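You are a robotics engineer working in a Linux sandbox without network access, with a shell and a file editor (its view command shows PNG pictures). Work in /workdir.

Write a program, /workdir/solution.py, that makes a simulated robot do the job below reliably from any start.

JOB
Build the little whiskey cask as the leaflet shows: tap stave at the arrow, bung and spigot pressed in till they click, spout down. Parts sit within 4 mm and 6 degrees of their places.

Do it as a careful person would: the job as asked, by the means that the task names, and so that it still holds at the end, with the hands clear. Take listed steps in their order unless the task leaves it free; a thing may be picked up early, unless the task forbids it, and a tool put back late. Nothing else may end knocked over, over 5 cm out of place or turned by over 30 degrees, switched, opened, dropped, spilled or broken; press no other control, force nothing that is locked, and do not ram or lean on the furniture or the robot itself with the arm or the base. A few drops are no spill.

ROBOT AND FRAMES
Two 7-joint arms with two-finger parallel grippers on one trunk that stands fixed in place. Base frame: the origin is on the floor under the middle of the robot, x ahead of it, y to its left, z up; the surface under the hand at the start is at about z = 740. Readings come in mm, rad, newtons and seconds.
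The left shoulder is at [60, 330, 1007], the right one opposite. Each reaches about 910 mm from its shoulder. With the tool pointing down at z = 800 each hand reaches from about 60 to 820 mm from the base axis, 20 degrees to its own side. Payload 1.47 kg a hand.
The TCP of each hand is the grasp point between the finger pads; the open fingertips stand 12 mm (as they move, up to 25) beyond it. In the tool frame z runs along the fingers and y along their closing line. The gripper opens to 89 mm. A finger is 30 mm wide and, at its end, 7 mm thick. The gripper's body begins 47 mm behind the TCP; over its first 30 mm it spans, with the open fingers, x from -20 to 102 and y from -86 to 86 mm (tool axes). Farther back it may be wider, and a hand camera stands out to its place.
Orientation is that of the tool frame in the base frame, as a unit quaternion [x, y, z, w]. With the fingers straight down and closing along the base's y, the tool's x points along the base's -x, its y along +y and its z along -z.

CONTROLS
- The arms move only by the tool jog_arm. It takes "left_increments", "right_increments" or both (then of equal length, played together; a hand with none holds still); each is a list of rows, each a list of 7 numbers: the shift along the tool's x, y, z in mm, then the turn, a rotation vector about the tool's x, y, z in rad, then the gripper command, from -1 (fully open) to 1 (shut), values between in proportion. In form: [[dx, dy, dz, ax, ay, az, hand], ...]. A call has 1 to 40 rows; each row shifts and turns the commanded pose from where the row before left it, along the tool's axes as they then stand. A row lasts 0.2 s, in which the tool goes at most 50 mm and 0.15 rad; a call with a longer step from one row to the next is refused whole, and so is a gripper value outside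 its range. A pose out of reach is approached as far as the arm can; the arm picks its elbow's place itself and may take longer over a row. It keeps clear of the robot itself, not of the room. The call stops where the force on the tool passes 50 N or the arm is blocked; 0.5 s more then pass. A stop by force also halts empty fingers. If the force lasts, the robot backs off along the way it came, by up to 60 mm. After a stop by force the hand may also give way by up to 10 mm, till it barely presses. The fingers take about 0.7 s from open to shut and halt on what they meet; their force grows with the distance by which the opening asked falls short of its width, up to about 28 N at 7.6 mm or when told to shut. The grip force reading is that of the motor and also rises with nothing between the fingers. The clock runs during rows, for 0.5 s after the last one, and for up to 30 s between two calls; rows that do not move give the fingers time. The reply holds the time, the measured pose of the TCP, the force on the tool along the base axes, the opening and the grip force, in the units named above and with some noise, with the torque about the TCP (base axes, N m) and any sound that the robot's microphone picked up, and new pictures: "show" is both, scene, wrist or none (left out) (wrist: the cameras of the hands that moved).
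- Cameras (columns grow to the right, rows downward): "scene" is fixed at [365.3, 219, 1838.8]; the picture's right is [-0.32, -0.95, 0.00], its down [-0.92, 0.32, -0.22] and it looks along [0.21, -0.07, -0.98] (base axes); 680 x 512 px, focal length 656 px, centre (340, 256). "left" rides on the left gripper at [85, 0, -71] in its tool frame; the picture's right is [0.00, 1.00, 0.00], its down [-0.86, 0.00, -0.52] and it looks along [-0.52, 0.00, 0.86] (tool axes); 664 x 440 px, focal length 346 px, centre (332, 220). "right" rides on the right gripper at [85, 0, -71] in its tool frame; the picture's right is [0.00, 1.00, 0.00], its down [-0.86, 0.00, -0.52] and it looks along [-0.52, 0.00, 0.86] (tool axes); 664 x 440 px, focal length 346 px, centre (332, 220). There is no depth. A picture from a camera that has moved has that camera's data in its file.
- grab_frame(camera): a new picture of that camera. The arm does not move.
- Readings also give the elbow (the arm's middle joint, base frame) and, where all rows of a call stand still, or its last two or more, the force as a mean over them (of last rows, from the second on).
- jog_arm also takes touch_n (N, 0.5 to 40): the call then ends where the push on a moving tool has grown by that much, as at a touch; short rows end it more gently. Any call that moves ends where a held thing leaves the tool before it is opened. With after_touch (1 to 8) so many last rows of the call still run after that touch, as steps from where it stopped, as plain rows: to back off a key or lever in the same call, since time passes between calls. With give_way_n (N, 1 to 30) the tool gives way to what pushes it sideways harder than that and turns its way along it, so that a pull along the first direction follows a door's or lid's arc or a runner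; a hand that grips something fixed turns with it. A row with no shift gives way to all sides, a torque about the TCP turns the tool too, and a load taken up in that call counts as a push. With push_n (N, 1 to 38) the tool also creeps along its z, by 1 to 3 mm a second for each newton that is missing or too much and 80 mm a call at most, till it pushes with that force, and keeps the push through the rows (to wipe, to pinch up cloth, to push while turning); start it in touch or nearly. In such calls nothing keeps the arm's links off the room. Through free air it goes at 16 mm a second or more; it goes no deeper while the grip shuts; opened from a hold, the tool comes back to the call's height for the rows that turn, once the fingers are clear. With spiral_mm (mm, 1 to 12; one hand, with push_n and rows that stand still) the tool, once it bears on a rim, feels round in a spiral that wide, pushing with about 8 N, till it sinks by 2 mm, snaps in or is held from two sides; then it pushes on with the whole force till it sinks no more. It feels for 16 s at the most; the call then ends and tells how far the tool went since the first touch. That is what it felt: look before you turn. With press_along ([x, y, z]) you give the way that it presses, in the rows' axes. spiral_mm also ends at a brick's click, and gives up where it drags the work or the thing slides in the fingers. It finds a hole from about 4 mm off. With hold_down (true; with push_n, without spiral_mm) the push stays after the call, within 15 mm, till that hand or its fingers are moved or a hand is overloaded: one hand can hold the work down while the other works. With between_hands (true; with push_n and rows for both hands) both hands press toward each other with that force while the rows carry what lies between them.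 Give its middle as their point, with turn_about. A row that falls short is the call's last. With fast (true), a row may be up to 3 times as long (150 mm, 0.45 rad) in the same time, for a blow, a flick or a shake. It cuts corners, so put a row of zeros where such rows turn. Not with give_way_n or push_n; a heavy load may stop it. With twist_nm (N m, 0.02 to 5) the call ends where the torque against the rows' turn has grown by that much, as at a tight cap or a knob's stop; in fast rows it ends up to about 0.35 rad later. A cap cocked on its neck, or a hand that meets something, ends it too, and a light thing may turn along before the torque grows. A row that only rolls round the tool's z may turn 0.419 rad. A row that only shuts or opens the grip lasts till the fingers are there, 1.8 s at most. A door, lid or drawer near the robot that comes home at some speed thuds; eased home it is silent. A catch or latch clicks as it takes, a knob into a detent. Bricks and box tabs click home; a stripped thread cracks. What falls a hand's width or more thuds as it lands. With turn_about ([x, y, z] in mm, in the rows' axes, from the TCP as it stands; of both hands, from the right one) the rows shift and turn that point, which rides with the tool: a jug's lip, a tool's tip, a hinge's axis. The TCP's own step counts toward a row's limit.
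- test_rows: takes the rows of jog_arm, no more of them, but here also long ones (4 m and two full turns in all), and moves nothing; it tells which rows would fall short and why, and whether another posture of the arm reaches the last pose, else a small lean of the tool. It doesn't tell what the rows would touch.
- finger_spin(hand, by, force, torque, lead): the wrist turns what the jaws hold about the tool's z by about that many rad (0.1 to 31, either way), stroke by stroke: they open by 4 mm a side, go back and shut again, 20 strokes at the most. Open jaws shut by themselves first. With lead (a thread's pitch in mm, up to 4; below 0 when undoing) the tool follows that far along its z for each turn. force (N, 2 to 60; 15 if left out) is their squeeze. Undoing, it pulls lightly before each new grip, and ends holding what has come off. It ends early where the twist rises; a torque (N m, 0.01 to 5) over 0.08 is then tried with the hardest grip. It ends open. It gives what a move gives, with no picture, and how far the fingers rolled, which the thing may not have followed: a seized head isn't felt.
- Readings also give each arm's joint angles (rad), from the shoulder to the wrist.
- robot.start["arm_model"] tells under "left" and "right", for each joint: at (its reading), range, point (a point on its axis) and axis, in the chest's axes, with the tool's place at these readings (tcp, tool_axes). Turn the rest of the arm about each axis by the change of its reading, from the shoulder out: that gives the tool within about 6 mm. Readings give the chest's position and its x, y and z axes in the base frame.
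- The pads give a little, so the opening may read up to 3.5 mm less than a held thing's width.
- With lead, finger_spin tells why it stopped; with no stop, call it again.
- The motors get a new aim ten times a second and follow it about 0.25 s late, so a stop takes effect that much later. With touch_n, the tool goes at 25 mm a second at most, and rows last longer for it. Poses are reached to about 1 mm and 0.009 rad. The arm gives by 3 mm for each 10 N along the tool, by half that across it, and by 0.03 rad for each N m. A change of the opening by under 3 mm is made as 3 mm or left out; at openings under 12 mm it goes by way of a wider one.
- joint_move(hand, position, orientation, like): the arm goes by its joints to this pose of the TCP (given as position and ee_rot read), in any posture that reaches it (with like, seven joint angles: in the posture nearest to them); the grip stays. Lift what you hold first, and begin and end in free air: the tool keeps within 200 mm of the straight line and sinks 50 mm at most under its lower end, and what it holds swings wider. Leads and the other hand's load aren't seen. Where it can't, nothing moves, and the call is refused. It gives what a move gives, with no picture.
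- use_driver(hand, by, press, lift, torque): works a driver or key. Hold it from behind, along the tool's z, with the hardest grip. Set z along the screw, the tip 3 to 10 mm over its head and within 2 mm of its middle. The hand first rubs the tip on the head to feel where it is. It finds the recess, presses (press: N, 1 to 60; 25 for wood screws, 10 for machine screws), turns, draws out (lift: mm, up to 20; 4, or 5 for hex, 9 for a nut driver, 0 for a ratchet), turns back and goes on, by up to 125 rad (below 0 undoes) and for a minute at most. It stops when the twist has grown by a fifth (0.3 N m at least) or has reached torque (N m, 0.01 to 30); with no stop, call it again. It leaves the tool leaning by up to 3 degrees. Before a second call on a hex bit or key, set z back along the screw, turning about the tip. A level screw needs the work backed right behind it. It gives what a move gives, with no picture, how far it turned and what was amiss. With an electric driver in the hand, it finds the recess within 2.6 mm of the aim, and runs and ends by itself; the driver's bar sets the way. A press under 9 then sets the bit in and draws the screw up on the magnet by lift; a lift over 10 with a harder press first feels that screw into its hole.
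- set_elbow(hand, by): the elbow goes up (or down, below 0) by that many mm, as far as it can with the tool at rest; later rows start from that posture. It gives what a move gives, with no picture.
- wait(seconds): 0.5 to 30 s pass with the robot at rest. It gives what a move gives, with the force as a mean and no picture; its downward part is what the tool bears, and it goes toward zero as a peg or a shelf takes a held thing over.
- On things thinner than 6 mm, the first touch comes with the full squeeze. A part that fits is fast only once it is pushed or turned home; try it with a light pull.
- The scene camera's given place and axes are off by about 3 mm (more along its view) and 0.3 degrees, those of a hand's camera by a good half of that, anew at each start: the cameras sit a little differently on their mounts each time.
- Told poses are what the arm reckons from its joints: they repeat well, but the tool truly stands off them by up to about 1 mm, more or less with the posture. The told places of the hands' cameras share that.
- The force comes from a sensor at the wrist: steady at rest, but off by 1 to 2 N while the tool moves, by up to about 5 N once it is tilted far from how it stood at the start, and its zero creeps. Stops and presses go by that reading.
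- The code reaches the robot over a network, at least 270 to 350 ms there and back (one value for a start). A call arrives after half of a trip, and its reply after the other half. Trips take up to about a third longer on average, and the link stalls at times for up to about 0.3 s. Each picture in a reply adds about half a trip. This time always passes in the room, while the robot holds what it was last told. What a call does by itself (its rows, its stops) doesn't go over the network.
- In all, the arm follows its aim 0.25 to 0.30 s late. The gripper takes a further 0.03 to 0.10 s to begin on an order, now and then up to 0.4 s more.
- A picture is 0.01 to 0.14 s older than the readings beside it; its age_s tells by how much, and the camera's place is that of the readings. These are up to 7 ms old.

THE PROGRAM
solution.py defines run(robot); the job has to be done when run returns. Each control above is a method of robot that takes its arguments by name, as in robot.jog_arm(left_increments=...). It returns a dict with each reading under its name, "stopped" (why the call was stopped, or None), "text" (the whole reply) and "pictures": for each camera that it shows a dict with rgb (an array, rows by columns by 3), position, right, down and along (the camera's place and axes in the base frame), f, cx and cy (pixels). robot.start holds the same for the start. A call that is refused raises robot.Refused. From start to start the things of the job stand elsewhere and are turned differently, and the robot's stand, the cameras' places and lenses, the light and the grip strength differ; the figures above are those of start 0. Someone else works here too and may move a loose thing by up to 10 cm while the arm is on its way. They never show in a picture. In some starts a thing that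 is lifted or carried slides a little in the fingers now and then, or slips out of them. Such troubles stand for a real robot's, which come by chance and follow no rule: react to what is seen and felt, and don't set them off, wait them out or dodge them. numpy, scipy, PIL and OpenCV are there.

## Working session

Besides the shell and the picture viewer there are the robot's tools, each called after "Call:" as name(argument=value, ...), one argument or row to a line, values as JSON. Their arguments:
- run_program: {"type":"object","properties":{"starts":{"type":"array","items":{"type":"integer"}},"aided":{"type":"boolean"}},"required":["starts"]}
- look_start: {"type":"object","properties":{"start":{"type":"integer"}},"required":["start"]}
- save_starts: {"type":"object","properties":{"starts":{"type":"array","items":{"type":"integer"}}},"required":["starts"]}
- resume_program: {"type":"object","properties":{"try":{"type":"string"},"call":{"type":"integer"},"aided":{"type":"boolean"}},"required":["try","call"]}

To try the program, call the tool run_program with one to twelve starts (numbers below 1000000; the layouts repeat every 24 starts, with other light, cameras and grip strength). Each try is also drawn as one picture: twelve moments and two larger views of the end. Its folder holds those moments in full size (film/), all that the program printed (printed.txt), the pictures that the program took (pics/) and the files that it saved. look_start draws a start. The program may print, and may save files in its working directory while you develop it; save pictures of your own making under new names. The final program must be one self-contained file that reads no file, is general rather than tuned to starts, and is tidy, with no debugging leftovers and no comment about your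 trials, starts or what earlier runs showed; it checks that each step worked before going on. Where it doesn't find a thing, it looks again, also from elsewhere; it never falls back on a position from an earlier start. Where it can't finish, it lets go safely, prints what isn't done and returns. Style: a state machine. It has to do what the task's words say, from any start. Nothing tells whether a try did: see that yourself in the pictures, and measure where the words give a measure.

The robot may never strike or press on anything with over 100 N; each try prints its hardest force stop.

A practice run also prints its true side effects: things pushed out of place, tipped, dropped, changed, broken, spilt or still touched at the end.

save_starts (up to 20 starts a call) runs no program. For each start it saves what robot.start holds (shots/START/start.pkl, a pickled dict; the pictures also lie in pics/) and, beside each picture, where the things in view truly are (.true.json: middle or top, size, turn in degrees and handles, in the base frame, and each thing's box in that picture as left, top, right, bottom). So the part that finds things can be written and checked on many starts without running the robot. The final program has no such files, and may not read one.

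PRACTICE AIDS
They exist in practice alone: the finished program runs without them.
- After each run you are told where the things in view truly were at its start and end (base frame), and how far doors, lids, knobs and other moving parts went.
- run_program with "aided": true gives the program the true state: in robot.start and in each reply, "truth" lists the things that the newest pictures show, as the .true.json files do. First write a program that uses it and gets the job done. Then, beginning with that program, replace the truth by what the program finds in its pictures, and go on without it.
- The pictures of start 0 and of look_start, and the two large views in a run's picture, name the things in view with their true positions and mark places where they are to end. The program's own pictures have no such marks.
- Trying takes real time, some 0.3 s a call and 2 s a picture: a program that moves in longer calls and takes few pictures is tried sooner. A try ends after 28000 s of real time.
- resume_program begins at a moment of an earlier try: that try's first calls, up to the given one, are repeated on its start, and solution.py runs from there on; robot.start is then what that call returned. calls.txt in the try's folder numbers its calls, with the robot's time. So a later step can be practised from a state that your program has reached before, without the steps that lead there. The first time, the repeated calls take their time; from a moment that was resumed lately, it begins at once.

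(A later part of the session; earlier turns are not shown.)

```bash
cd /workdir; cat src/30_find.py
```

```text
# ---------------------------------------------------------------- finding things

ANY = (-9, 9)
OAK = ((0.055, 0.5), (-0.08, 9), ANY)
PALE_OAK = ((0.035, 0.25), (-0.1, 0.25), ANY)
GREY = ((-9, -0.06), (-9, -0.15), (-9, 1.6))
UMBER = ((-0.11, 0.14), (-9, -0.07), (-9, 1.6))
PAPER = ((-9, -0.04), (-9, -0.1), (0.6, 9))
IRON = ((-9, 0.08), (-9, 0.15), (-9, 0.75))
COPPER = ((0.15, 9), (0.03, 9), ANY)
BRASS = ((-0.1, 0.3), (0.22, 9), ANY)
BOSS_BRASS = ((-0.1, 0.3), (0.4, 9), ANY)
WALNUT = ((0.04, 0.4), (-9, -0.02), ANY)


class Kind:
    """What a thing looks like: its shape, a rough outline for searching, and points of its core with their colour.

    rests are the poses in which it stands on the bench; a loose thing may also lie any other way.
    """

    def __init__(self, name, shape, rough, colour, core, rests=(SAME,), flips=(SAME,), loose=True, cell=4.0):
        self.name, self.shape, self.rough, self.colour = name, shape, rough, colour
        self.core, self.rests, self.flips = np.array(core, np.float32), np.array(rests), flips
        self.loose, self.cell = loose, cell
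        self.family = name.split()[-1]
        self.round = self.family in ("hoop", "head", "bung")
        self.slack = FREE if loose else FLAT
        self.box = np.array([shape.corners.min(0), shape.corners.max(0)])
        self.size = norm(self.box[1] - self.box[0])

    def skin(self):
        """Points all over the surface, closely enough spaced to keep a finger clear of it."""
        return surface_points(self.shape.quads, 2.0 if self.size < 400 else 7.0)

    def dots(self):
        """Fewer of them, enough for the gripper's body and the arm."""
        return thinned(self.skin, 6.0)

    def tree(self):
        return cKDTree(self.skin)


class Thing:
    """A thing of a kind at a pose, with the share of its edges that the pictures bore out."""

    def __init__(self, kind, t, score=0.0):
        self.kind, self.pose, self.score = kind, t, score
        self.laid = False  # whether the robot has laid it down where it is

    @property
    def middle(self):
        return apply(self.pose, self.kind.box.mean(0))

    @property
    def quads(self):
        return self.kind.shape.placed(self.pose)

    @property
    def core(self):
        return apply(self.pose, self.kind.core)

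    @property
    def skin(self):
        return apply(self.pose, self.kind.skin)

    @property
    def dots(self):
        return apply(self.pose, self.kind.dots)

    @property
    def tilt(self):
        return np.arccos(np.clip(self.pose[2, 2], -1, 1))


def surface_points(quads, spacing):
    points = []
    for a, b, c, d in quads:
        u, v = grid(*(np.linspace(0, 1, int(length / spacing) + 2)
                      for length in (max(norm(b - a), norm(c - d)), max(norm(d - a), norm(c - b))))).T[..., None]
        points.append((a + (b - a) * u) * (1 - v) + (d + (c - d) * u) * v)
    return thinned(np.concatenate(points), spacing / 2)


def thinned(points, cell):
    return points[np.unique(np.floor(points / cell).astype(np.int64) @ (1, 4099, 4099 ** 2), return_index=True)[1]]


def quads_of(things):
    return np.concatenate([np.zeros((0, 4, 3))] + [thing.quads for thing in things])


def hoop_kind(name, radius, colour):
    return Kind(name, Shape(hoop_rings(radius), spacing=7), Shape(hoop_rings(radius, 16), spacing=25), colour,
                ring(radius - 1.2, 6.3, 12), cell=3.0)


def stave_kind(name, shape):
    return Kind(name, shape, Shape(block((-20.5, 20.5), (-7.5, 3.5), (-62.5, 62.5)), spacing=18), OAK,
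                grid((-13, 13), [-2], (-54, 54, 0, -27, 27)),
                rests=[pose(8.5 * Z, about(0, np.pi / 2)), pose(6 * Z, about(0, -np.pi / 2)), pose(65 * Z)],
                flips=(SAME, turn(1, np.pi), pose(-4 * Y) @ turn(2, np.pi), pose(-4 * Y) @ turn(0, np.pi)))


KINDS = {kind.name: kind for kind in (
    Kind("stand", STAND, Shape(block((-69, 94), (-69, 69), (10, 11)), lathe([(45.9, 41), (45.9, 41.6)], 8), spacing=16), GREY,
         np.r_[grid((-60, 60, 84), (-58, 58), [11]), ring(55, 38, 6)], loose=False, cell=6.0),
    Kind("rack", RACK, Shape(block((-100, 100), (-106, 106), (5, 6)),
                             *(block((x - 11, x + 11), (y - 26, y + 26), (20, 21)) for x, y in SOCKETS), spacing=30), UMBER,
         grid((-88, 88, -40, 40), (-94, 94, -30, 30), [6]), flips=[turn(2, k * np.pi / 2) for k in range(4)], loose=False, cell=6.0),
    Kind("holder", HOLDER, Shape(block((-29.5, 29.5), (-49.5, 49.5), (4, 5)), lathe([(8.5, 21), (8.5, 22)], 8) - 28 * Y, spacing=10),
         UMBER, grid((-23, 23), (-43, 43, 0), [5]), flips=(SAME, turn(2, np.pi)), loose=False),
    Kind("leaflet", LEAFLET, LEAFLET, PAPER,
         [(-96 + 0.581 * (z - 4), y, z) for z in (9, 70, 130) for y in (-204, 204, 0)], loose=False, cell=6.0),
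    stave_kind("oak stave", STAVE),
    stave_kind("tap stave", TAP_STAVE),
    hoop_kind("iron hoop", 60.5, IRON),
    hoop_kind("copper hoop", 57.8, COPPER),
    hoop_kind("brass hoop", 55.2, BRASS),
    Kind("head", HEAD, Shape(lathe([(52.4, 9), (52.4, 14), (15.9, 14), (15.9, 28.3), (8, 28.3), (8, 25)], 12), spacing=27), PALE_OAK,
         np.r_[ring(43, 12, 8), ring(12, 25, 3)]),
    Kind("bung", BUNG, Shape(lathe([(7.4, -13.5), (7.4, 0), (11.7, 0), (11.7, 14)], 8), spacing=7), WALNUT,
         np.r_[ring(8, 4, 3), ring(-8, 10, 3)],
         rests=[pose(11.7 * Z, about(0, np.pi / 2)), pose(15 * Z, about(0, np.pi)), pose(22 * Z)],
         flips=(SAME, turn(0, np.pi), pose(14 * Z) @ turn(0, np.pi)), cell=2.5),
    Kind("spigot", SPIGOT, Shape(block((-27, 0), (-7.3, 7.3), (-7.2, 7.2)), block((0, 17), (-3.6, 3.6), (-3.6, 3.6)),
                                 block((-26, -5), (-2.7, 2.7), (14, 21)), spacing=7), BRASS,
         [(-22, 0, 0), (12, 0, 0), (-5, 4, -2), (-5, -4, -2), (-20, 4, -2), (-20, -4, -2)],
         rests=[pose(35 * Z), pose(7.8 * Z, about(0, np.pi / 2)), pose(7.8 * Z, about(0, -np.pi / 2))],
         flips=[turn(0, k * np.pi / 2) for k in range(4)], cell=2.5),
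)}


class Hull:
    """The cells of a box that have the kind's colour in all views that show them."""

    def __init__(self, kind, views, low, high, known=()):
        self.low, self.cell = np.asarray(low, np.float32), kind.cell
        self.count = np.ceil((np.asarray(high) - low) / self.cell).astype(int) + 1
        index = np.indices(self.count, np.int16).reshape(3, -1).T
        doubt, seen = np.zeros((2, len(index)), np.float32)
        for v in views:
            misfit = cv2.erode(v.misfit(kind.colour), np.ones((3, 3), np.uint8))
            values = sample(cv2.merge([misfit, v.open]), v.project(self.low + index * np.float32(self.cell)))
            keep = doubt + values[:, 0] < 2.5
            index, doubt, seen = index[keep], (doubt + values[:, 0])[keep], (seen + values[:, 1])[keep]
        self.values = np.zeros(self.count, np.float32)
        worth = np.exp(-doubt * 3 / np.clip(seen, 1, 4)) * (seen > min(2, len(views)) - 0.5)
        self.values[tuple(index.T)] = worth
        self.points = self.low + index[worth > 0.6] * np.float32(self.cell)
        self.explain(kind, views, known)

    def explain(self, kind, views, known):
        """Keeps as points only the cells whose colour the known things don't account for in two views."""
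        bare = np.zeros(len(self.points))
        cover = quads_of([thing for thing in known if thing.kind.name not in ("rack", "holder")])
        for v in views:
            own = (v.misfit(kind.colour) < 0.3) & (v.open > 0) & ~v.mask(cover, 3)
            bare += sample(own.astype(np.float32), v.project(self.points))
        self.points = self.points[bare > min(2, len(views)) - 0.5]

    def solid_points(self):
        """The points that lie in a lump of some size."""
        near = cKDTree(self.points).query_ball_point(self.points, 3 * self.cell, return_length=True)
        return self.points[near > 60].astype(float)

    def at(self, points):
        index = np.round((points - self.low) / self.cell).astype(int)
        within = ((index >= 0) & (index < self.count)).all(-1)
        return self.values[tuple(np.clip(index, 0, self.count - 1).T)] * within


def seed_poses(kind, hull, random, count):
    """Random poses whose cores lie in the hull."""
    rests = kind.rests[random.integers(len(kind.rests), size=count)]
    r = about(2, random.uniform(-np.pi, np.pi, count)) @ rests[:, :3, :3]
    free = random.random(count) < 0.7 * kind.loose
    r[free] = Rotation.from_rotvec(random.normal(size=(free.sum(), 3)) * random.choice([0.15, 0.5, 1.5], (free.sum(), 1))
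                                   ).as_matrix() @ r[free]
    r = r.astype(np.float32)
    p = hull.points[random.integers(len(hull.points), size=count)] + random.uniform(-0.5, 0.5, (count, 3)) * kind.cell
    p -= np.einsum("nij,nj->ni", r, kind.core[random.integers(len(kind.core), size=count)])
    p[~free, 2] = TABLE + rests[~free, 2, 3]
    lack = np.zeros(count)
    for k, point in enumerate(kind.core):
        lack += 1 - hull.at(p + r @ point)
        keep = lack < 0.7 + (0.2 if kind.loose else 0.55) * k
        p, r, lack = p[keep], r[keep], lack[keep]
    return p.astype(np.float32), r, -lack


def merit(kind, p, r, views):
    """How well each of many poses matches the views, by rough outline and colour."""
    rough = kind.rough
    level = np.sum(rough.normals * rough.points, axis=2)[:, None]
    turned = r.transpose(0, 2, 1)
    points = p[:, None] + rough.points.astype(np.float32) @ turned
    ahead = points + rough.tangents.astype(np.float32) @ turned
    core = p[:, None] + kind.core @ turned
    edge, shown, misfit, seen = np.zeros((4, len(p)))
    for v in views:
        values = sample(cv2.merge([v.misfit(kind.colour), v.open]), v.project(core)).sum(1)
        misfit += values[:, 0]
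        seen += values[:, 1]
        k = np.flatnonzero(values[:, 1] > 1)
        facing = np.einsum("nj,nji->ni", v.eye - p[k], r[k]) @ rough.normals.transpose(0, 2, 1) > level
        i, j = np.nonzero((facing[0] != facing[1]) & rough.convex)
        uv = v.project(points[k[i], j])
        along = v.project(ahead[k[i], j]) - uv
        weights = rough.weights[j] * sample(v.open, uv) * norm(along)
        uv[:, 1] += v.size[1] * (np.round(bearing(along) * 8 / np.pi) % 8)
        edge += np.bincount(k[i], weights * sample(v.nearness, uv) / 255, len(p))
        shown += np.bincount(k[i], weights, len(p))
    sunk = np.maximum(0, TABLE - 3 - points[..., 2].min(1))
    return edge / (shown + 10) - 0.8 * (misfit + 1) / (seen + 1) - 0.03 * sunk


def best_apart(p, scores, cell, each, most):
    """The indices of the best scores, with at most so many in each cell of space."""
    order = np.argsort(-scores)
    keys = np.floor(p[order] / cell).astype(np.int64) @ (1, 4099, 4099 ** 2)
    by_cell = np.argsort(keys, kind="stable")
    rank = np.empty(len(p), int)
    rank[by_cell] = np.arange(len(p)) - np.searchsorted(keys[by_cell], keys[by_cell])
    return order[rank < each][:most]


def likely_poses(kind, views, hull, random, most):
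    """The poses that a random search and some hill climbing leave over, best first."""
    count = int(np.clip(len(hull.points) * 100, 6e4, 5e5))
    p, r, scores = seed_poses(kind, hull, random, count)
    if not len(p):
        return []
    k = best_apart(p, scores, kind.size / 10, 40, 8000)
    p, r, scores = p[k], r[k], merit(kind, p[k], r[k], views)
    freedom = np.array([1, 1, 1, 1, 1, 1] if kind.loose else [1, 1, 0, 0, 0, 1])
    for reach, kept in zip((4, 4, 3, 3, 2, 2, 1.5, 1.5, 1, 1), (300, 200, 150, 120, 100, 80, 70, 60, 60, 60)):
        k = best_apart(p, scores, kind.size / 8, 4, kept)
        p, r, scores = p[k], r[k], scores[k]
        steps = random.normal(size=(len(p), 14, 6)) * freedom * (random.random((len(p), 14, 6)) < 0.5)
        steps *= reach * min(1, kind.size / 70) * np.r_[1, 1, 1, [3 / kind.size] * 3]
        steps[:, 0] = 0
        p = (p[:, None] + steps[..., :3]).reshape(-1, 3).astype(np.float32)
        r = (Rotation.from_rotvec(steps[..., 3:].reshape(-1, 3)).as_matrix() @ np.repeat(r, 14, 0)).astype(np.float32)
        scores = merit(kind, p, r, views)
        k = scores.reshape(-1, 14).argmax(1) + 14 * np.arange(len(p) // 14)
        p, r, scores = p[k], r[k], scores[k]
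    poses = []
    for k in np.argsort(-scores):
        t = pose(p[k], Rotation.from_matrix(r[k]).as_matrix())
        if len(poses) < most and all(gap(kind, t, other) > kind.size / 15 for other in poses):
            poses.append(t)
    return poses


def gap(kind, a, b):
    """How far the kind's core at one pose is from its core at another, whichever way round."""
    return norm(apply(a, kind.core)[:, None] - apply(b, kind.core)).min(1).mean()


def tint_share(thing, views, screens):
    """The share of the thing's core that shows its colour where nothing hides it."""
    misfit = seen = 0.0
    for v in views:
        uv = v.project(thing.core[~v.hidden(thing.core, screens)])
        misfit += sample(v.misfit(thing.kind.colour), uv).sum()
        seen += sample(v.open, uv).sum()
    return 1 - (misfit + 0.5) / (seen + 0.5)


def refined(kind, t, views, screens, slack=None, axes=np.eye(3), tint=0.0):
    """The thing at the pose that a fit from t reaches; its score counts edges and colour, of which tint is granted."""
    views = [v for v in views if v.inside(v.project(apply(t, kind.core))).any()]
    fitted, share, total = fit(kind.shape, t, views, slack or kind.slack, screens=screens, axes=axes)
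    thing = Thing(kind, fitted)
    height = apply(fitted, kind.shape.corners)[:, 2].min() - TABLE
    if height > -5:
        thing.score = share * total / (total + 15) * min(1, tint + 1.15 * tint_share(thing, views, screens))
        thing.pose = shifted(fitted, -height * Z) if height < 2 and slack is not IN_HAND else fitted
    return thing


def settled(kind, t, views, screens):
    """The best fit near t, whichever way round; a weak one is tried again from poses around it."""
    best = max((refined(kind, t @ flip, views, screens) for flip in kind.flips), key=lambda thing: thing.score)
    random = np.random.default_rng(0)
    for k in range(12 * kind.loose):
        if best.score > 0.66:
            break
        jolt = nudged(SAME, random.normal(size=6) * (1.5, 1.5, 1.5, 0.03, 0.03, 0.2))
        thing = refined(kind, best.pose @ kind.flips[k % len(kind.flips)] @ jolt, views, screens)
        if thing.score > best.score:
            best = thing
    if kind.family == "hoop" and best.tilt > np.pi / 2:
        best.pose = best.pose @ pose(kind.box[1, 2] * Z) @ turn(0, np.pi)
    if kind.round and np.sin(best.tilt) > 0.25:
        best.pose = pose(best.pose[:3, 3], frame(best.pose[:3, 2], np.cross(Z, best.pose[:3, 2])))
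    return best


def overlap(a, b):
    """Whether two things would take up the same room."""
    return (norm(a.core[:, None] - b.core).min(1) < 9).sum() > 2 or norm(a.middle - b.middle) < 9


def find(kind, views, low, high, known=(), most=1, least=0.5):
    """Up to so many things of the kind in a box of space, besides the known things."""
    random = np.random.default_rng(len(known) + len(views))
    hull = Hull(kind, views, low, high, known)
    found, misses = [], 0
    while len(found) < most and misses < 3 and len(hull.points) > 3:
        others = list(known) + found
        tried = [refined(kind, t, views, quads_of(others)) for t in likely_poses(kind, views, hull, random, 6 + 2 * (most - len(found)))]
        before = len(found)
        tried.sort(key=lambda thing: -thing.score)
        for thing in tried:
            others = list(known) + found
            if len(found) == most or thing.score < 0.75 * max(least, tried[0].score):
                break
            if not any(overlap(thing, other) for other in others if other.kind.loose):
                thing = settled(kind, thing.pose, views, quads_of(others))
                if thing.score > least and not any(overlap(thing, other) for other in others if other.kind.loose):
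                    found.append(thing)
        misses += len(found) == before
        hull.explain(kind, views, list(known) + found)
    return found
```

```bash
cd /workdir; cat src/40_arm.py
```

```text
# ---------------------------------------------------------------- the arm's geometry

UPPER_ARM, FOREARM, WRIST = np.array([[52.5, 0, 293], [-77.5, 0, 342.5], [-76, 0, 246.8]])
LOWEST = np.array([-3.054, -2.024, -3.054, 0.4, -3.054, -1.658, -3.054])
HIGHEST = np.array([3.054, 2.059, 3.054, 3.159, 3.054, 3.106, 3.054])
HALF_TURN = about(2, np.pi)
CAMERA = pose((85, 0, -71), frame((-0.5175, 0, 0.8557), Y))
WIDE = 89.0


class Chain:
    """Forward and inverse kinematics of one arm, in the joint readings' own signs."""

    def __init__(self, side, reading):
        self.signs = np.array([-1, 1, -1, 1, -1, 1, -1]) if side == "left" else np.ones(7)
        self.shoulder = np.array(reading["chest position"], float) + (60, 330 if side == "left" else -330, 0)

    def links(self, q):
        """The seven joints' frames and the places of elbow, wrist and TCP."""
        q = np.asarray(q) * self.signs
        frames = list(itertools.accumulate((about(2 - k % 2, q[..., k]) for k in range(7)), np.matmul))
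        elbow = self.shoulder + frames[2] @ UPPER_ARM
        wrist = elbow + frames[3] @ FOREARM
        return frames, elbow, wrist, wrist + frames[5] @ WRIST

    def tool(self, q):
        frames, _, _, tcp = self.links(q)
        return pose(tcp, frames[6] @ HALF_TURN)

    def balls(self, q, hand=False):
        """Centres and radii of balls that cover the arm from the elbow to the back of the gripper, or with the hand."""
        frames, elbow, wrist, tcp = self.links(q)
        bend = elbow + frames[3] @ (FOREARM * (1, 0, 0.3))
        flange = tcp - 165 * frames[5][..., 2]
        knuckle = tcp - 255 * frames[5][..., 2]
        centres = [self.shoulder + (elbow - self.shoulder) * 0.7, elbow, (elbow + bend) / 2, knuckle, (knuckle + flange) / 2, flange]
        centres += [bend + (wrist - bend) * k / 4 for k in range(5)] + [tcp - 60 * frames[5][..., 2]] * hand
        return np.stack(centres, axis=-2), np.array([75, 80, 75, 56, 50, 48, 68, 64, 68, 74, 72.0] + [118] * hand)

    def follow(self, q, t):
        """The posture that the least motion from q gives for a nearby tool pose, or None."""
        for _ in range(6):
            frames, elbow, wrist, tcp = self.links(q)
            miss = offset(pose(tcp, frames[6] @ HALF_TURN), t) * (1, 1, 1, 300, 300, 300)
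            if norm(miss) < 0.5:
                return q if self.leeway(q) > 0.06 else None
            axes = np.array([f[:, 2 - k % 2] for k, f in enumerate(frames)]) * self.signs[:, None]
            slope = np.c_[np.cross(axes, tcp - np.array([self.shoulder] * 3 + [elbow, wrist, wrist, tcp])), 300 * axes]
            q = q + slope @ np.linalg.solve(slope.T @ slope + 25 * np.eye(6), miss)
        return None

    def leeway(self, q):
        return np.minimum(q - LOWEST, HIGHEST - q).min(-1)

    def slack(self, t):
        """By how much the arm could reach farther than to the tool poses."""
        way = t[..., :3, 3] - WRIST[2] * t[..., :3, 2] - self.shoulder
        along = np.sum(way * t[..., :3, 2], axis=-1)
        aside = norm(way - along[..., None] * t[..., :3, 2])
        return norm(UPPER_ARM) + norm(FOREARM) - np.hypot(along, aside + WRIST[0])

    def postures(self, t):
        """The postures that put the tool at t, the handiest first, and how awkward each is."""
        roll = np.linspace(-2.95, 2.95, 150)
        hand = t[:3, :3] @ HALF_TURN @ about(2, -roll)
        reach = t[:3, 3] - self.shoulder - hand @ WRIST
        upper, fore = norm(UPPER_ARM), norm(FOREARM)
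        cosine = (norm(reach) ** 2 - upper ** 2 - fore ** 2) / (2 * upper * fore)
        k = np.abs(cosine) < 1
        roll, hand, way, bend = roll[k], hand[k], unit(reach[k]), 0.3998 + np.arccos(cosine[k])
        local = unit(about(1, -bend) @ UPPER_ARM + FOREARM)
        pivot = hand[:, :, 1]
        side = way - pivot * np.sum(way * pivot, axis=1, keepdims=True)
        along = local[:, 2:] / (norm(side)[:, None] + 1e-9)
        found = []
        for branch in (1, -1):
            z = along * unit(side) + branch * np.sqrt(np.clip(1 - along ** 2, 0, 1)) * np.cross(pivot, unit(side))
            x = (way - local[:, 2:] * z) / local[:, :1]
            lower = np.stack([x, np.cross(z, x), z], axis=-1)
            top, end = lower @ about(1, -bend), lower.transpose(0, 2, 1) @ hand
            for s in (1, -1):
                found.append(np.stack([np.arctan2(s * top[:, 1, 2], s * top[:, 0, 2]), s * np.arccos(np.clip(top[:, 2, 2], -1, 1)),
                                       np.arctan2(s * top[:, 2, 1], -s * top[:, 2, 0]), bend, np.arctan2(-end[:, 0, 1], end[:, 1, 1]),
                                       np.arctan2(-end[:, 2, 0], end[:, 2, 2]), roll], axis=1)[np.abs(along[:, 0]) < 1])
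        q = np.concatenate(found) * self.signs
        q = q[(self.leeway(q) > 0.12) & (np.abs(q[:, 0]) < 2.0) & (np.abs(q[:, 2]) < 2.0)]
        cost = self.awkwardness(q)
        order = np.argsort(cost)
        return q[order], cost[order]

    def awkwardness(self, q):
        """Twisted arms, low elbows, joints near their ends and a nearly straight wrist all count."""
        elbow = self.links(q)[1]
        return (0.3 * q[..., 2] ** 2 + 0.3 * q[..., 4] ** 2 + np.clip(1200 - elbow[..., 2], 0, None) / 150
                + 8 * np.clip(0.4 - self.leeway(q), 0, None) + 3 * np.clip(0.45 - np.abs(q[..., 5]), 0, None)
                + 0.1 * np.abs(q[..., 6]))


def fingertip(width):
    """How far the fingertips stand beyond the TCP."""
    return np.sqrt(57 ** 2 - (width / 2 - 8.3) ** 2) - 32


def both_sides(boxes):
    boxes = np.array(boxes, float)
    return np.concatenate([boxes, np.sort(boxes * np.array([1, -1, 1])[:, None], axis=2)]).transpose(0, 2, 1)


def finger_boxes(width, closed=None):
    """Low and high corners of boxes round the fingers, all the way from one opening to a smaller one."""
    closed = width if closed is None else closed
    inner, outer, tip, back = closed / 2, width / 2, fingertip(closed), fingertip(width)
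    return both_sides([[(-15.6, 15.6), (inner, outer + 7), (back - 40, tip)],
                       [(-8, 8), (inner + 2, outer + 13), (back - 45, tip - 9)],
                       [(-12, 12), (inner + 1, outer + 18), (back - 57, tip - 37)]])


def body_boxes(width):
    """The same for the fingers' links, the gripper's body and the camera."""
    tip, span = fingertip(width), 51.5 + 0.39 * width
    links = both_sides([[(-16, 16), (width / 2, (span + width / 2 + 18) / 2), (-90, tip - 52)],
                        [(-16, 16), (width / 2, span), (-95, -27 - 0.33 * width)]])
    return np.concatenate([links, np.array([[(-26, 26), (-51, 51), (-95, -47)], [(-38, 38), (-51, 51), (-155, -85)],
                                            [(-57, -30), (-18, 18), (-119, -79)], [(68, 112), (-17, 17), (-102, -62)],
                                            [(30, 85), (-10, 10), (-130, -80)]]).transpose(0, 2, 1)])


def box_quads(boxes):
    rings = np.array([block(*box.T) for box in boxes])
    ahead = np.roll(rings, -1, axis=2)
    sides = np.stack([rings[:, 0], ahead[:, 0], ahead[:, 1], rings[:, 1]], axis=2)
    return np.concatenate([sides.reshape(-1, 4, 3), rings[:, 1], rings[:, 0, ::-1]])


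def box_distance(boxes, t, points, within):
    """The least distance, up to within, of points (3, n) from boxes in the frame t; below 0 inside."""
    local = t[:3, :3].T @ (points - t[:3, 3:])
    inside = (local > boxes[:, 0].min(0)[:, None] - within) & (local < boxes[:, 1].max(0)[:, None] + within)
    local = local[:, inside[0] & inside[1] & inside[2]]
    out = np.abs(local[:, None] - boxes.mean(1).T[..., None]) - (boxes[:, 1] - boxes[:, 0]).T[..., None] / 2
    most = np.maximum(np.maximum(out[0], out[1]), out[2])
    near = most < within
    return np.min(norm(np.maximum(out[:, near], 0).T) + np.minimum(most[near], 0), initial=within)


class Room:
    """Everything that a hand, its load and its arm have to keep clear of: the bench, things, points and balls."""

    def __init__(self, things, points, balls):
        self.things, self.points, self.balls = things, points, balls
        self.tree = cKDTree(np.concatenate([points] + [thing.dots for thing in things]), balanced_tree=False)
        self.patches = {}

    def fine(self):
        return np.concatenate([self.points] + [thing.skin for thing in self.things]).T.copy()

    def patch(self, point, radius, fine=False):
        """The points (3, n) within the radius of a point, and some more."""
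        centre, radius = np.round(point / 40) * 40, np.ceil(radius / 20) * 20 + 35
        key = (*centre, radius, fine)
        if key not in self.patches:
            if len(self.patches) > 300:
                self.patches.clear()
            self.patches[key] = (self.fine[:, np.square(self.fine - centre[:, None]).sum(0) < radius ** 2] if fine else
                                 self.tree.data[self.tree.query_ball_point(centre, radius)].T.copy())
        return self.patches[key]

    def distance(self, boxes, t, within, fine=False, floor=TABLE):
        middle, half = boxes.mean(1), (boxes[:, 1] - boxes[:, 0]) / 2
        centres, radii = self.balls
        out = np.maximum(0, np.abs(apply(inv(t), centres)[:, None] - middle) - half)
        least = min(within, (norm(out).min(1) - radii).min(), (apply(t, middle)[:, 2] - half @ np.abs(t[2, :3])).min() - floor)
        low, high = boxes[:, 0].min(0), boxes[:, 1].max(0)
        points = self.patch(apply(t, (low + high) / 2), norm(high - low) / 2 + within, fine)
        return min(least, box_distance(boxes, t, points, max(least, 0.0)))

    def fingers(self, t, width, closed=None, within=6.0):
        """The fingers' clearance; they may brush the bench."""
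        return self.distance(finger_boxes(width, closed), t, within, fine=True, floor=TABLE - 1.5)

    def body(self, t, width, within=25.0):
        return self.distance(body_boxes(width), t, within) - 2

    def arm(self, chain, q):
        centres, radii = chain.balls(q)
        least = np.minimum(self.tree.query(centres, distance_upper_bound=130)[0], centres[..., 2] - TABLE)
        least = np.minimum(least, (norm(centres[..., None, :] - self.balls[0]) - self.balls[1]).min(-1))
        return (least - radii).min(-1)

    def load(self, t, held, within=25.0):
        return self.distance(held.kind.box[None], t @ held.pose, within) if held else within

    def sight(self, eye, target):
        """Whether nothing stands in the line of sight, short of the target itself."""
        ray = target + unit(eye - target) * np.arange(35, norm(eye - target), 6)[:, None]
        return (self.tree.query(ray, distance_upper_bound=8)[0].min() > 7
                and (norm(ray[:, None] - self.balls[0]) > self.balls[1]).all())

    def whole(self, chain, q, width, held):
        """The clearance of arm, hand and load in a posture, up to 23 mm."""
        t = chain.tool(q)
        return min(self.arm(chain, q), self.body(t, width), self.load(t, held), self.distance(finger_boxes(width), t, 25.0))

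    def relief(self):
        """How high things stand over the bench, in cells of 2 mm."""
        heights = np.zeros((750, 750), np.float32)
        cells = np.clip(np.round((self.fine[:2] + [[0], [750]]) / 2).astype(int), 0, 749)
        np.maximum.at(heights, tuple(cells), self.fine[2] - TABLE)
        return cv2.morphologyEx(heights, cv2.MORPH_CLOSE, np.ones((5, 5), np.uint8))

    def buried(self, points):
        """How far the points lie under the tops of the things there."""
        cells = np.clip(np.round((points[..., :2] + (0, 750)) / 2).astype(int), 0, 749)
        return self.relief[cells[..., 0], cells[..., 1]] + TABLE - points[..., 2]


def line(a, b, stride=45.0, swing=0.14):
    """Poses in even steps on the straight way from a to b, without a."""
    step = offset(a, b)
    count = int(np.ceil(max(norm(step[:3]) / stride, norm(step[3:]) / swing, 1e-6)))
    return [nudged(a, step * k / count) for k in range(1, count + 1)]


def backed(t, by):
    """The tool drawn back along its own axis."""
    return t @ pose(-by * Z)
```

```bash
cd /workdir; cat src/50_move.py
```

```text
# ---------------------------------------------------------------- moving an arm

class Trouble(Exception):
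    """A step didn't work out; the job goes on by looking again."""


class Arm:
    """One arm: its readings, its camera, what it holds, and its moves."""

    def __init__(self, robot, side, reading):
        self.robot, self.side, self.reading = robot, side, reading
        self.chain = Chain(side, reading)
        self.camera = inv(self.tool) @ camera_pose(reading["pictures"][side])
        self.mount = np.eye(4)  # the camera's true pose in its told frame
        self.post = None  # the same, trued up on the stand, for as long as the arm stays still to watch
        self.aim, self.landings = self.tool, 2  # the commanded pose, and how many free moves bear it out
        self.trail = []  # the poses that lead back into free air
        self.opening = WIDE
        self.held = None  # a Thing with its pose in the tool's frame
        self.held_width = 0.0
        self.clicked = False
        self.failures = []  # tool poses at which taking hold went wrong
        self.other = None

    @property
    def tool(self):
        return pose(self.reading[self.side + "_position"], Rotation.from_quat(self.reading[self.side + "_ee_rot"]).as_matrix())

    @property
    def q(self):
        return np.array(self.reading[self.side + "_joint angles"], float)

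    @property
    def width(self):
        return float(np.clip(self.reading[self.side + "_width"], 0, WIDE))

    @property
    def force(self):
        return np.array(self.reading[self.side + "_force"], float)

    @property
    def holds(self):
        return self.held is not None and self.width > 0.45 * self.held_width - 1

    @property
    def load(self):
        """What it holds, in the base frame."""
        return Thing(self.held.kind, self.tool @ self.held.pose, self.held.score)

    def boxes(self):
        return np.concatenate([finger_boxes(self.width), body_boxes(self.width)])

    def shuns(self, t):
        """What it costs to try again much as before."""
        return 3.0 * sum(np.dot(apart(t, failed), (1, 60)) < 25 for failed in self.failures)

    def crowded(self, postures):
        """Whether the other arm is in the way of the postures."""
        (mine, radii), (theirs, more) = self.chain.balls(np.array(postures), True), self.other.chain.balls(self.other.q, True)
        return (norm(mine[..., None, :] - theirs) - radii[:, None] - more).min() < 15

    def call(self, control, **arguments):
        try:
            reply = getattr(self.robot, control)(**arguments)
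        except self.robot.Refused as refusal:
            raise Trouble(f"{control} was refused: {refusal}")
        self.reading.update({name: value for name, value in reply.items() if name != "pictures"})
        self.clicked |= "click" in reply["text"]
        self.post = None
        return reply

    def check_hold(self):
        if self.held is not None and not self.holds:
            raise Trouble(f"the {self.held.kind.name} slipped out of the {self.side} hand")

    def snap(self):
        """A new view from the hand's camera, with both hands and the other arm screened off."""
        picture = self.robot.grab_frame(camera=self.side)["pictures"][self.side]
        tool = camera_pose(picture) @ inv(self.camera)
        self.reading[self.side + "_position"] = tool[:3, 3]
        self.reading[self.side + "_ee_rot"] = Rotation.from_matrix(tool[:3, :3]).as_quat()
        centres, radii = self.other.chain.balls(self.other.q)
        cubes = centres[:, None] + 0.8 * radii[:, None, None] * np.array([[-1], [1]])
        screens = [apply(self.tool, box_quads(self.boxes()[:11])), box_quads(cubes), apply(self.other.tool, box_quads(self.other.boxes()))]
        return View(picture, self.mount if self.post is None else self.post, screens)

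    def jog(self, poses, **options):
        """Plays the poses as rows; gives the reason of a stop, or None."""
        grip = float(np.clip(1 - 2 * self.opening / WIDE, -1, 1))
        for first in range(0, len(poses), 40):
            some = poses[first:first + 40]
            steps = [inv(a) @ b for a, b in zip([self.aim] + some, some)]
            rows = [[*step[:3, 3].tolist(), *Rotation.from_matrix(step[:3, :3]).as_rotvec().tolist(), grip] for step in steps]
            stopped = self.call("jog_arm", **{self.side + "_increments": rows}, **options)["stopped"]
            # Each move lands a little off at random, so the commanded pose is reckoned and only eased toward the reading.
            self.landings = 0 if stopped or "push_n" in options else self.landings + 1
            self.aim = nudged(some[-1], offset(some[-1], self.tool) * max(0.3, 1 / (self.landings + 1)))
            self.check_hold()
            if stopped:
                return stopped
        return None

    def move(self, goal, stride=40.0, exact=False):
        """Straight to the goal through free air."""
        self.trail.append(self.tool)
        stopped = self.jog(line(self.aim, goal, stride))
        for _ in range(2 * exact):
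            if not stopped and 0.9 < np.dot(apart(self.tool, goal), (1, 100)) < 15:
                stopped = self.jog([goal])
        if stopped or np.dot(apart(self.tool, goal), (1, 100)) > 15:
            self.aim = self.tool
            raise Trouble(f"the {self.side} hand didn't get there: {stopped or 'out of reach'}")

    def feel(self, goal, touch=5.0, stride=3.0):
        """Slowly toward the goal till something pushes back; gives how much of the way is left."""
        start = self.tool
        self.trail.append(start)
        self.jog(line(self.aim, goal, stride, 0.03), touch_n=touch)
        return float((goal - self.tool)[:3, 3] @ unit((goal - start)[:3, 3]))

    def press(self, way, force, poses=None, **options):
        """Plays the poses, or stands still, while pushing along a direction with so many newtons."""
        self.jog(poses or [self.aim] * 4, push_n=force, press_along=(way @ self.aim[:3, :3]).tolist(), **options)

    def shove(self, way, most):
        """Pushes ever harder along a direction, by so many mm at the most; gives whether that brought a click."""
        start, rest = self.tool, self.force
        self.trail.append(start)
        for _ in range(int(most / 1.5)):
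            if self.jog([shifted(self.aim, 1.5 * way)]) or self.clicked or (rest - self.force) @ way > 41:
                break
        pushed = max(0, (rest - self.force) @ way)
        self.jog([shifted(self.aim, -0.2 * pushed * way)])
        self.aim = self.tool
        return self.clicked

    def grip(self, opening):
        self.opening = float(np.clip(opening, 0, WIDE))
        self.jog([self.aim])

    def retreat(self):
        """Back the way it came, into free air."""
        way, self.trail = [self.aim] + self.trail[::-1], []
        self.jog([t for a, b in zip(way, way[1:]) for t in line(a, b, 12)])

    def glides(self, room, goal):
        """The posture in which a straight move to the goal ends, if that move is clear."""
        q, path = self.q, [self.q]
        for t in line(self.tool, goal, 20, 0.1):
            q = self.chain.follow(q, t)
            if q is None or np.abs(q - path[-1]).max() > 0.25:
                return None
            path.append(q)
        return q if self.clear(room, path) else None

    def clear(self, room, path):
        """Whether a row of postures keeps its distance, which may be small only near its ends."""
        width = max(self.width, self.opening)
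        first, last = (room.whole(self.chain, q, width, self.held) for q in (path[0], path[-1]))
        return all(room.whole(self.chain, path[k], width, self.held) > min(18, first - 1 + 3 * k, last - 1 + 3 * (len(path) - 1 - k))
                   for k in sorted(range(len(path)), key=lambda k: (k % 4, abs(2 * k - len(path)))))

    def sweep(self, a, b):
        """Postures on the joints' straight way from a to b."""
        count = int(np.abs(b - a) @ (700, 700, 450, 550, 300, 380, 130) / 45) + 3
        return np.linspace(a, b, count)

    def raised(self, q, by):
        t = self.chain.tool(q)
        inward = unit((self.chain.shoulder - t[:3, 3]) * (1, 1, 0)) * 0.4 * by * (q[3] < 1.3)
        for step in line(t, shifted(t, by * Z + inward), 25):
            q = self.chain.follow(q, step) if q is not None else None
        return q

    def route(self, room, goal):
        """Postures to pass through on a clear way to the goal posture."""
        start, random = self.q, np.random.default_rng(0)
        ends = [[q for q in (end, self.raised(end, 70), self.raised(end, 150)) if q is not None] for end in (start, goal)]
        middle = (ends[0][-1] + ends[1][-1]) / 2
        vias = [middle * (1, 1, 0.5, 1, 0.5, 1, 1) - (0, lift, 0, 0, 0, 0, 0) + random.normal(size=7) * spread
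                for lift, spread in [(0.25, 0), (0.5, 0), (0.8, 0)] + [(0.4, 0.35)] * 30]
        vias = [q for q in vias if self.chain.leeway(q) > 0.2]
        known = {}

        def passable(a, b):
            key = a.tobytes() + b.tobytes()
            if key not in known:
                known[key] = a is b or self.clear(room, self.sweep(a, b))
            return known[key]

        for via in [None] + vias:
            if via is not None and room.whole(self.chain, via, self.opening, self.held) < 20:
                continue
            for a, b in itertools.product(*ends):
                way = [start, a] + ([] if via is None else [via]) + [b, goal]
                if all(passable(*leg) for leg in zip(way, way[1:])):
                    return [q for before, q in zip(way, way[1:]) if q is not before]
        raise Trouble(f"no clear way for the {self.side} arm")

    def swing(self, goal, halvings=4):
        """By the joints to a posture; in halves where the tool would stray far from the straight line, or finds no way."""
        t, path = self.chain.tool(goal), self.chain.links(np.linspace(self.q, goal, 13))[3]
        try:
            if norm(path - np.linspace(path[0], path[-1], 13)).max() > 150 or path[:, 2].min() < path[[0, -1], 2].min() - 35:
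                raise Trouble(f"the {self.side} hand would swing too wide")
            stopped = self.call("joint_move", hand=self.side, position=t[:3, 3].tolist(),
                                orientation=Rotation.from_matrix(t[:3, :3]).as_quat().tolist(), like=goal.tolist())["stopped"]
        except Trouble:
            if not halvings:
                raise
            self.swing((self.q + goal) / 2, halvings - 1)
            return self.swing(goal, halvings - 1)
        self.aim, self.landings = (self.tool, 0) if stopped else (nudged(t, offset(t, self.tool) / 2), 1)
        self.check_hold()
        if stopped:
            raise Trouble(f"the {self.side} arm was stopped: {stopped}")

    def travel(self, room, goal):
        """To a posture, or one much like it, clear of the room."""
        t, self.trail = self.chain.tool(goal), []
        glide = self.glides(room, t) if apart(self.tool, t)[1] < 1.2 else None
        if glide is not None and np.abs(glide - goal).max() < 0.45:
            self.move(t)
            self.trail = []
            if np.abs(self.q - goal).max() < 0.7:
                return
        for q in self.route(room, goal):
            self.swing(q)

    def posture(self, room, t, onward=(), near=0.15):
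        """The handiest clear posture for a tool pose from which the onward poses can be reached, and its cost."""
        if self.chain.slack(np.array([t, *onward])).min() < 1:
            return None, np.inf
        postures, costs = self.chain.postures(t)
        if not len(postures):
            return None, np.inf
        costs = costs + near * np.abs(postures - self.q).max(1)
        k = np.argsort(costs)[:60]
        gaps = room.arm(self.chain, postures[k])
        costs = costs[k] + np.clip(30 - gaps, 0, None) / 15 + 1e3 * (gaps < 8)
        for j in np.argsort(costs)[:9:4]:
            q = postures[k[j]] if costs[j] < 1e3 else None
            for a, b in zip([t, *onward], onward):
                for step in line(a, b, 30):
                    q = self.chain.follow(q, step) if q is not None else None
                if q is not None and room.arm(self.chain, q) < 8:
                    q = None
            if q is not None:
                return postures[k[j]], costs[j]
        return None, np.inf

    def viewpoint(self, room, hiders, target, eyes):
        """The handiest clear posture that has the camera look at the target from one of the eyes (place, cost)."""
        best, least = None, np.inf
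        for eye, extra in sorted(eyes, key=lambda option: option[1]):
            if extra < least and hiders.sight(eye, target):
                for roll in np.arange(12) * np.pi / 6:
                    t = pose(eye, frame(target - eye, np.cross(Z, target - eye) + 1e-3 * Y) @ about(2, roll)) @ inv(CAMERA)
                    q, cost = self.posture(room, t, near=0.5)
                    if cost + extra < least and room.whole(self.chain, q, self.opening, self.held) > 15:
                        best, least = q, cost + extra
        return best
```

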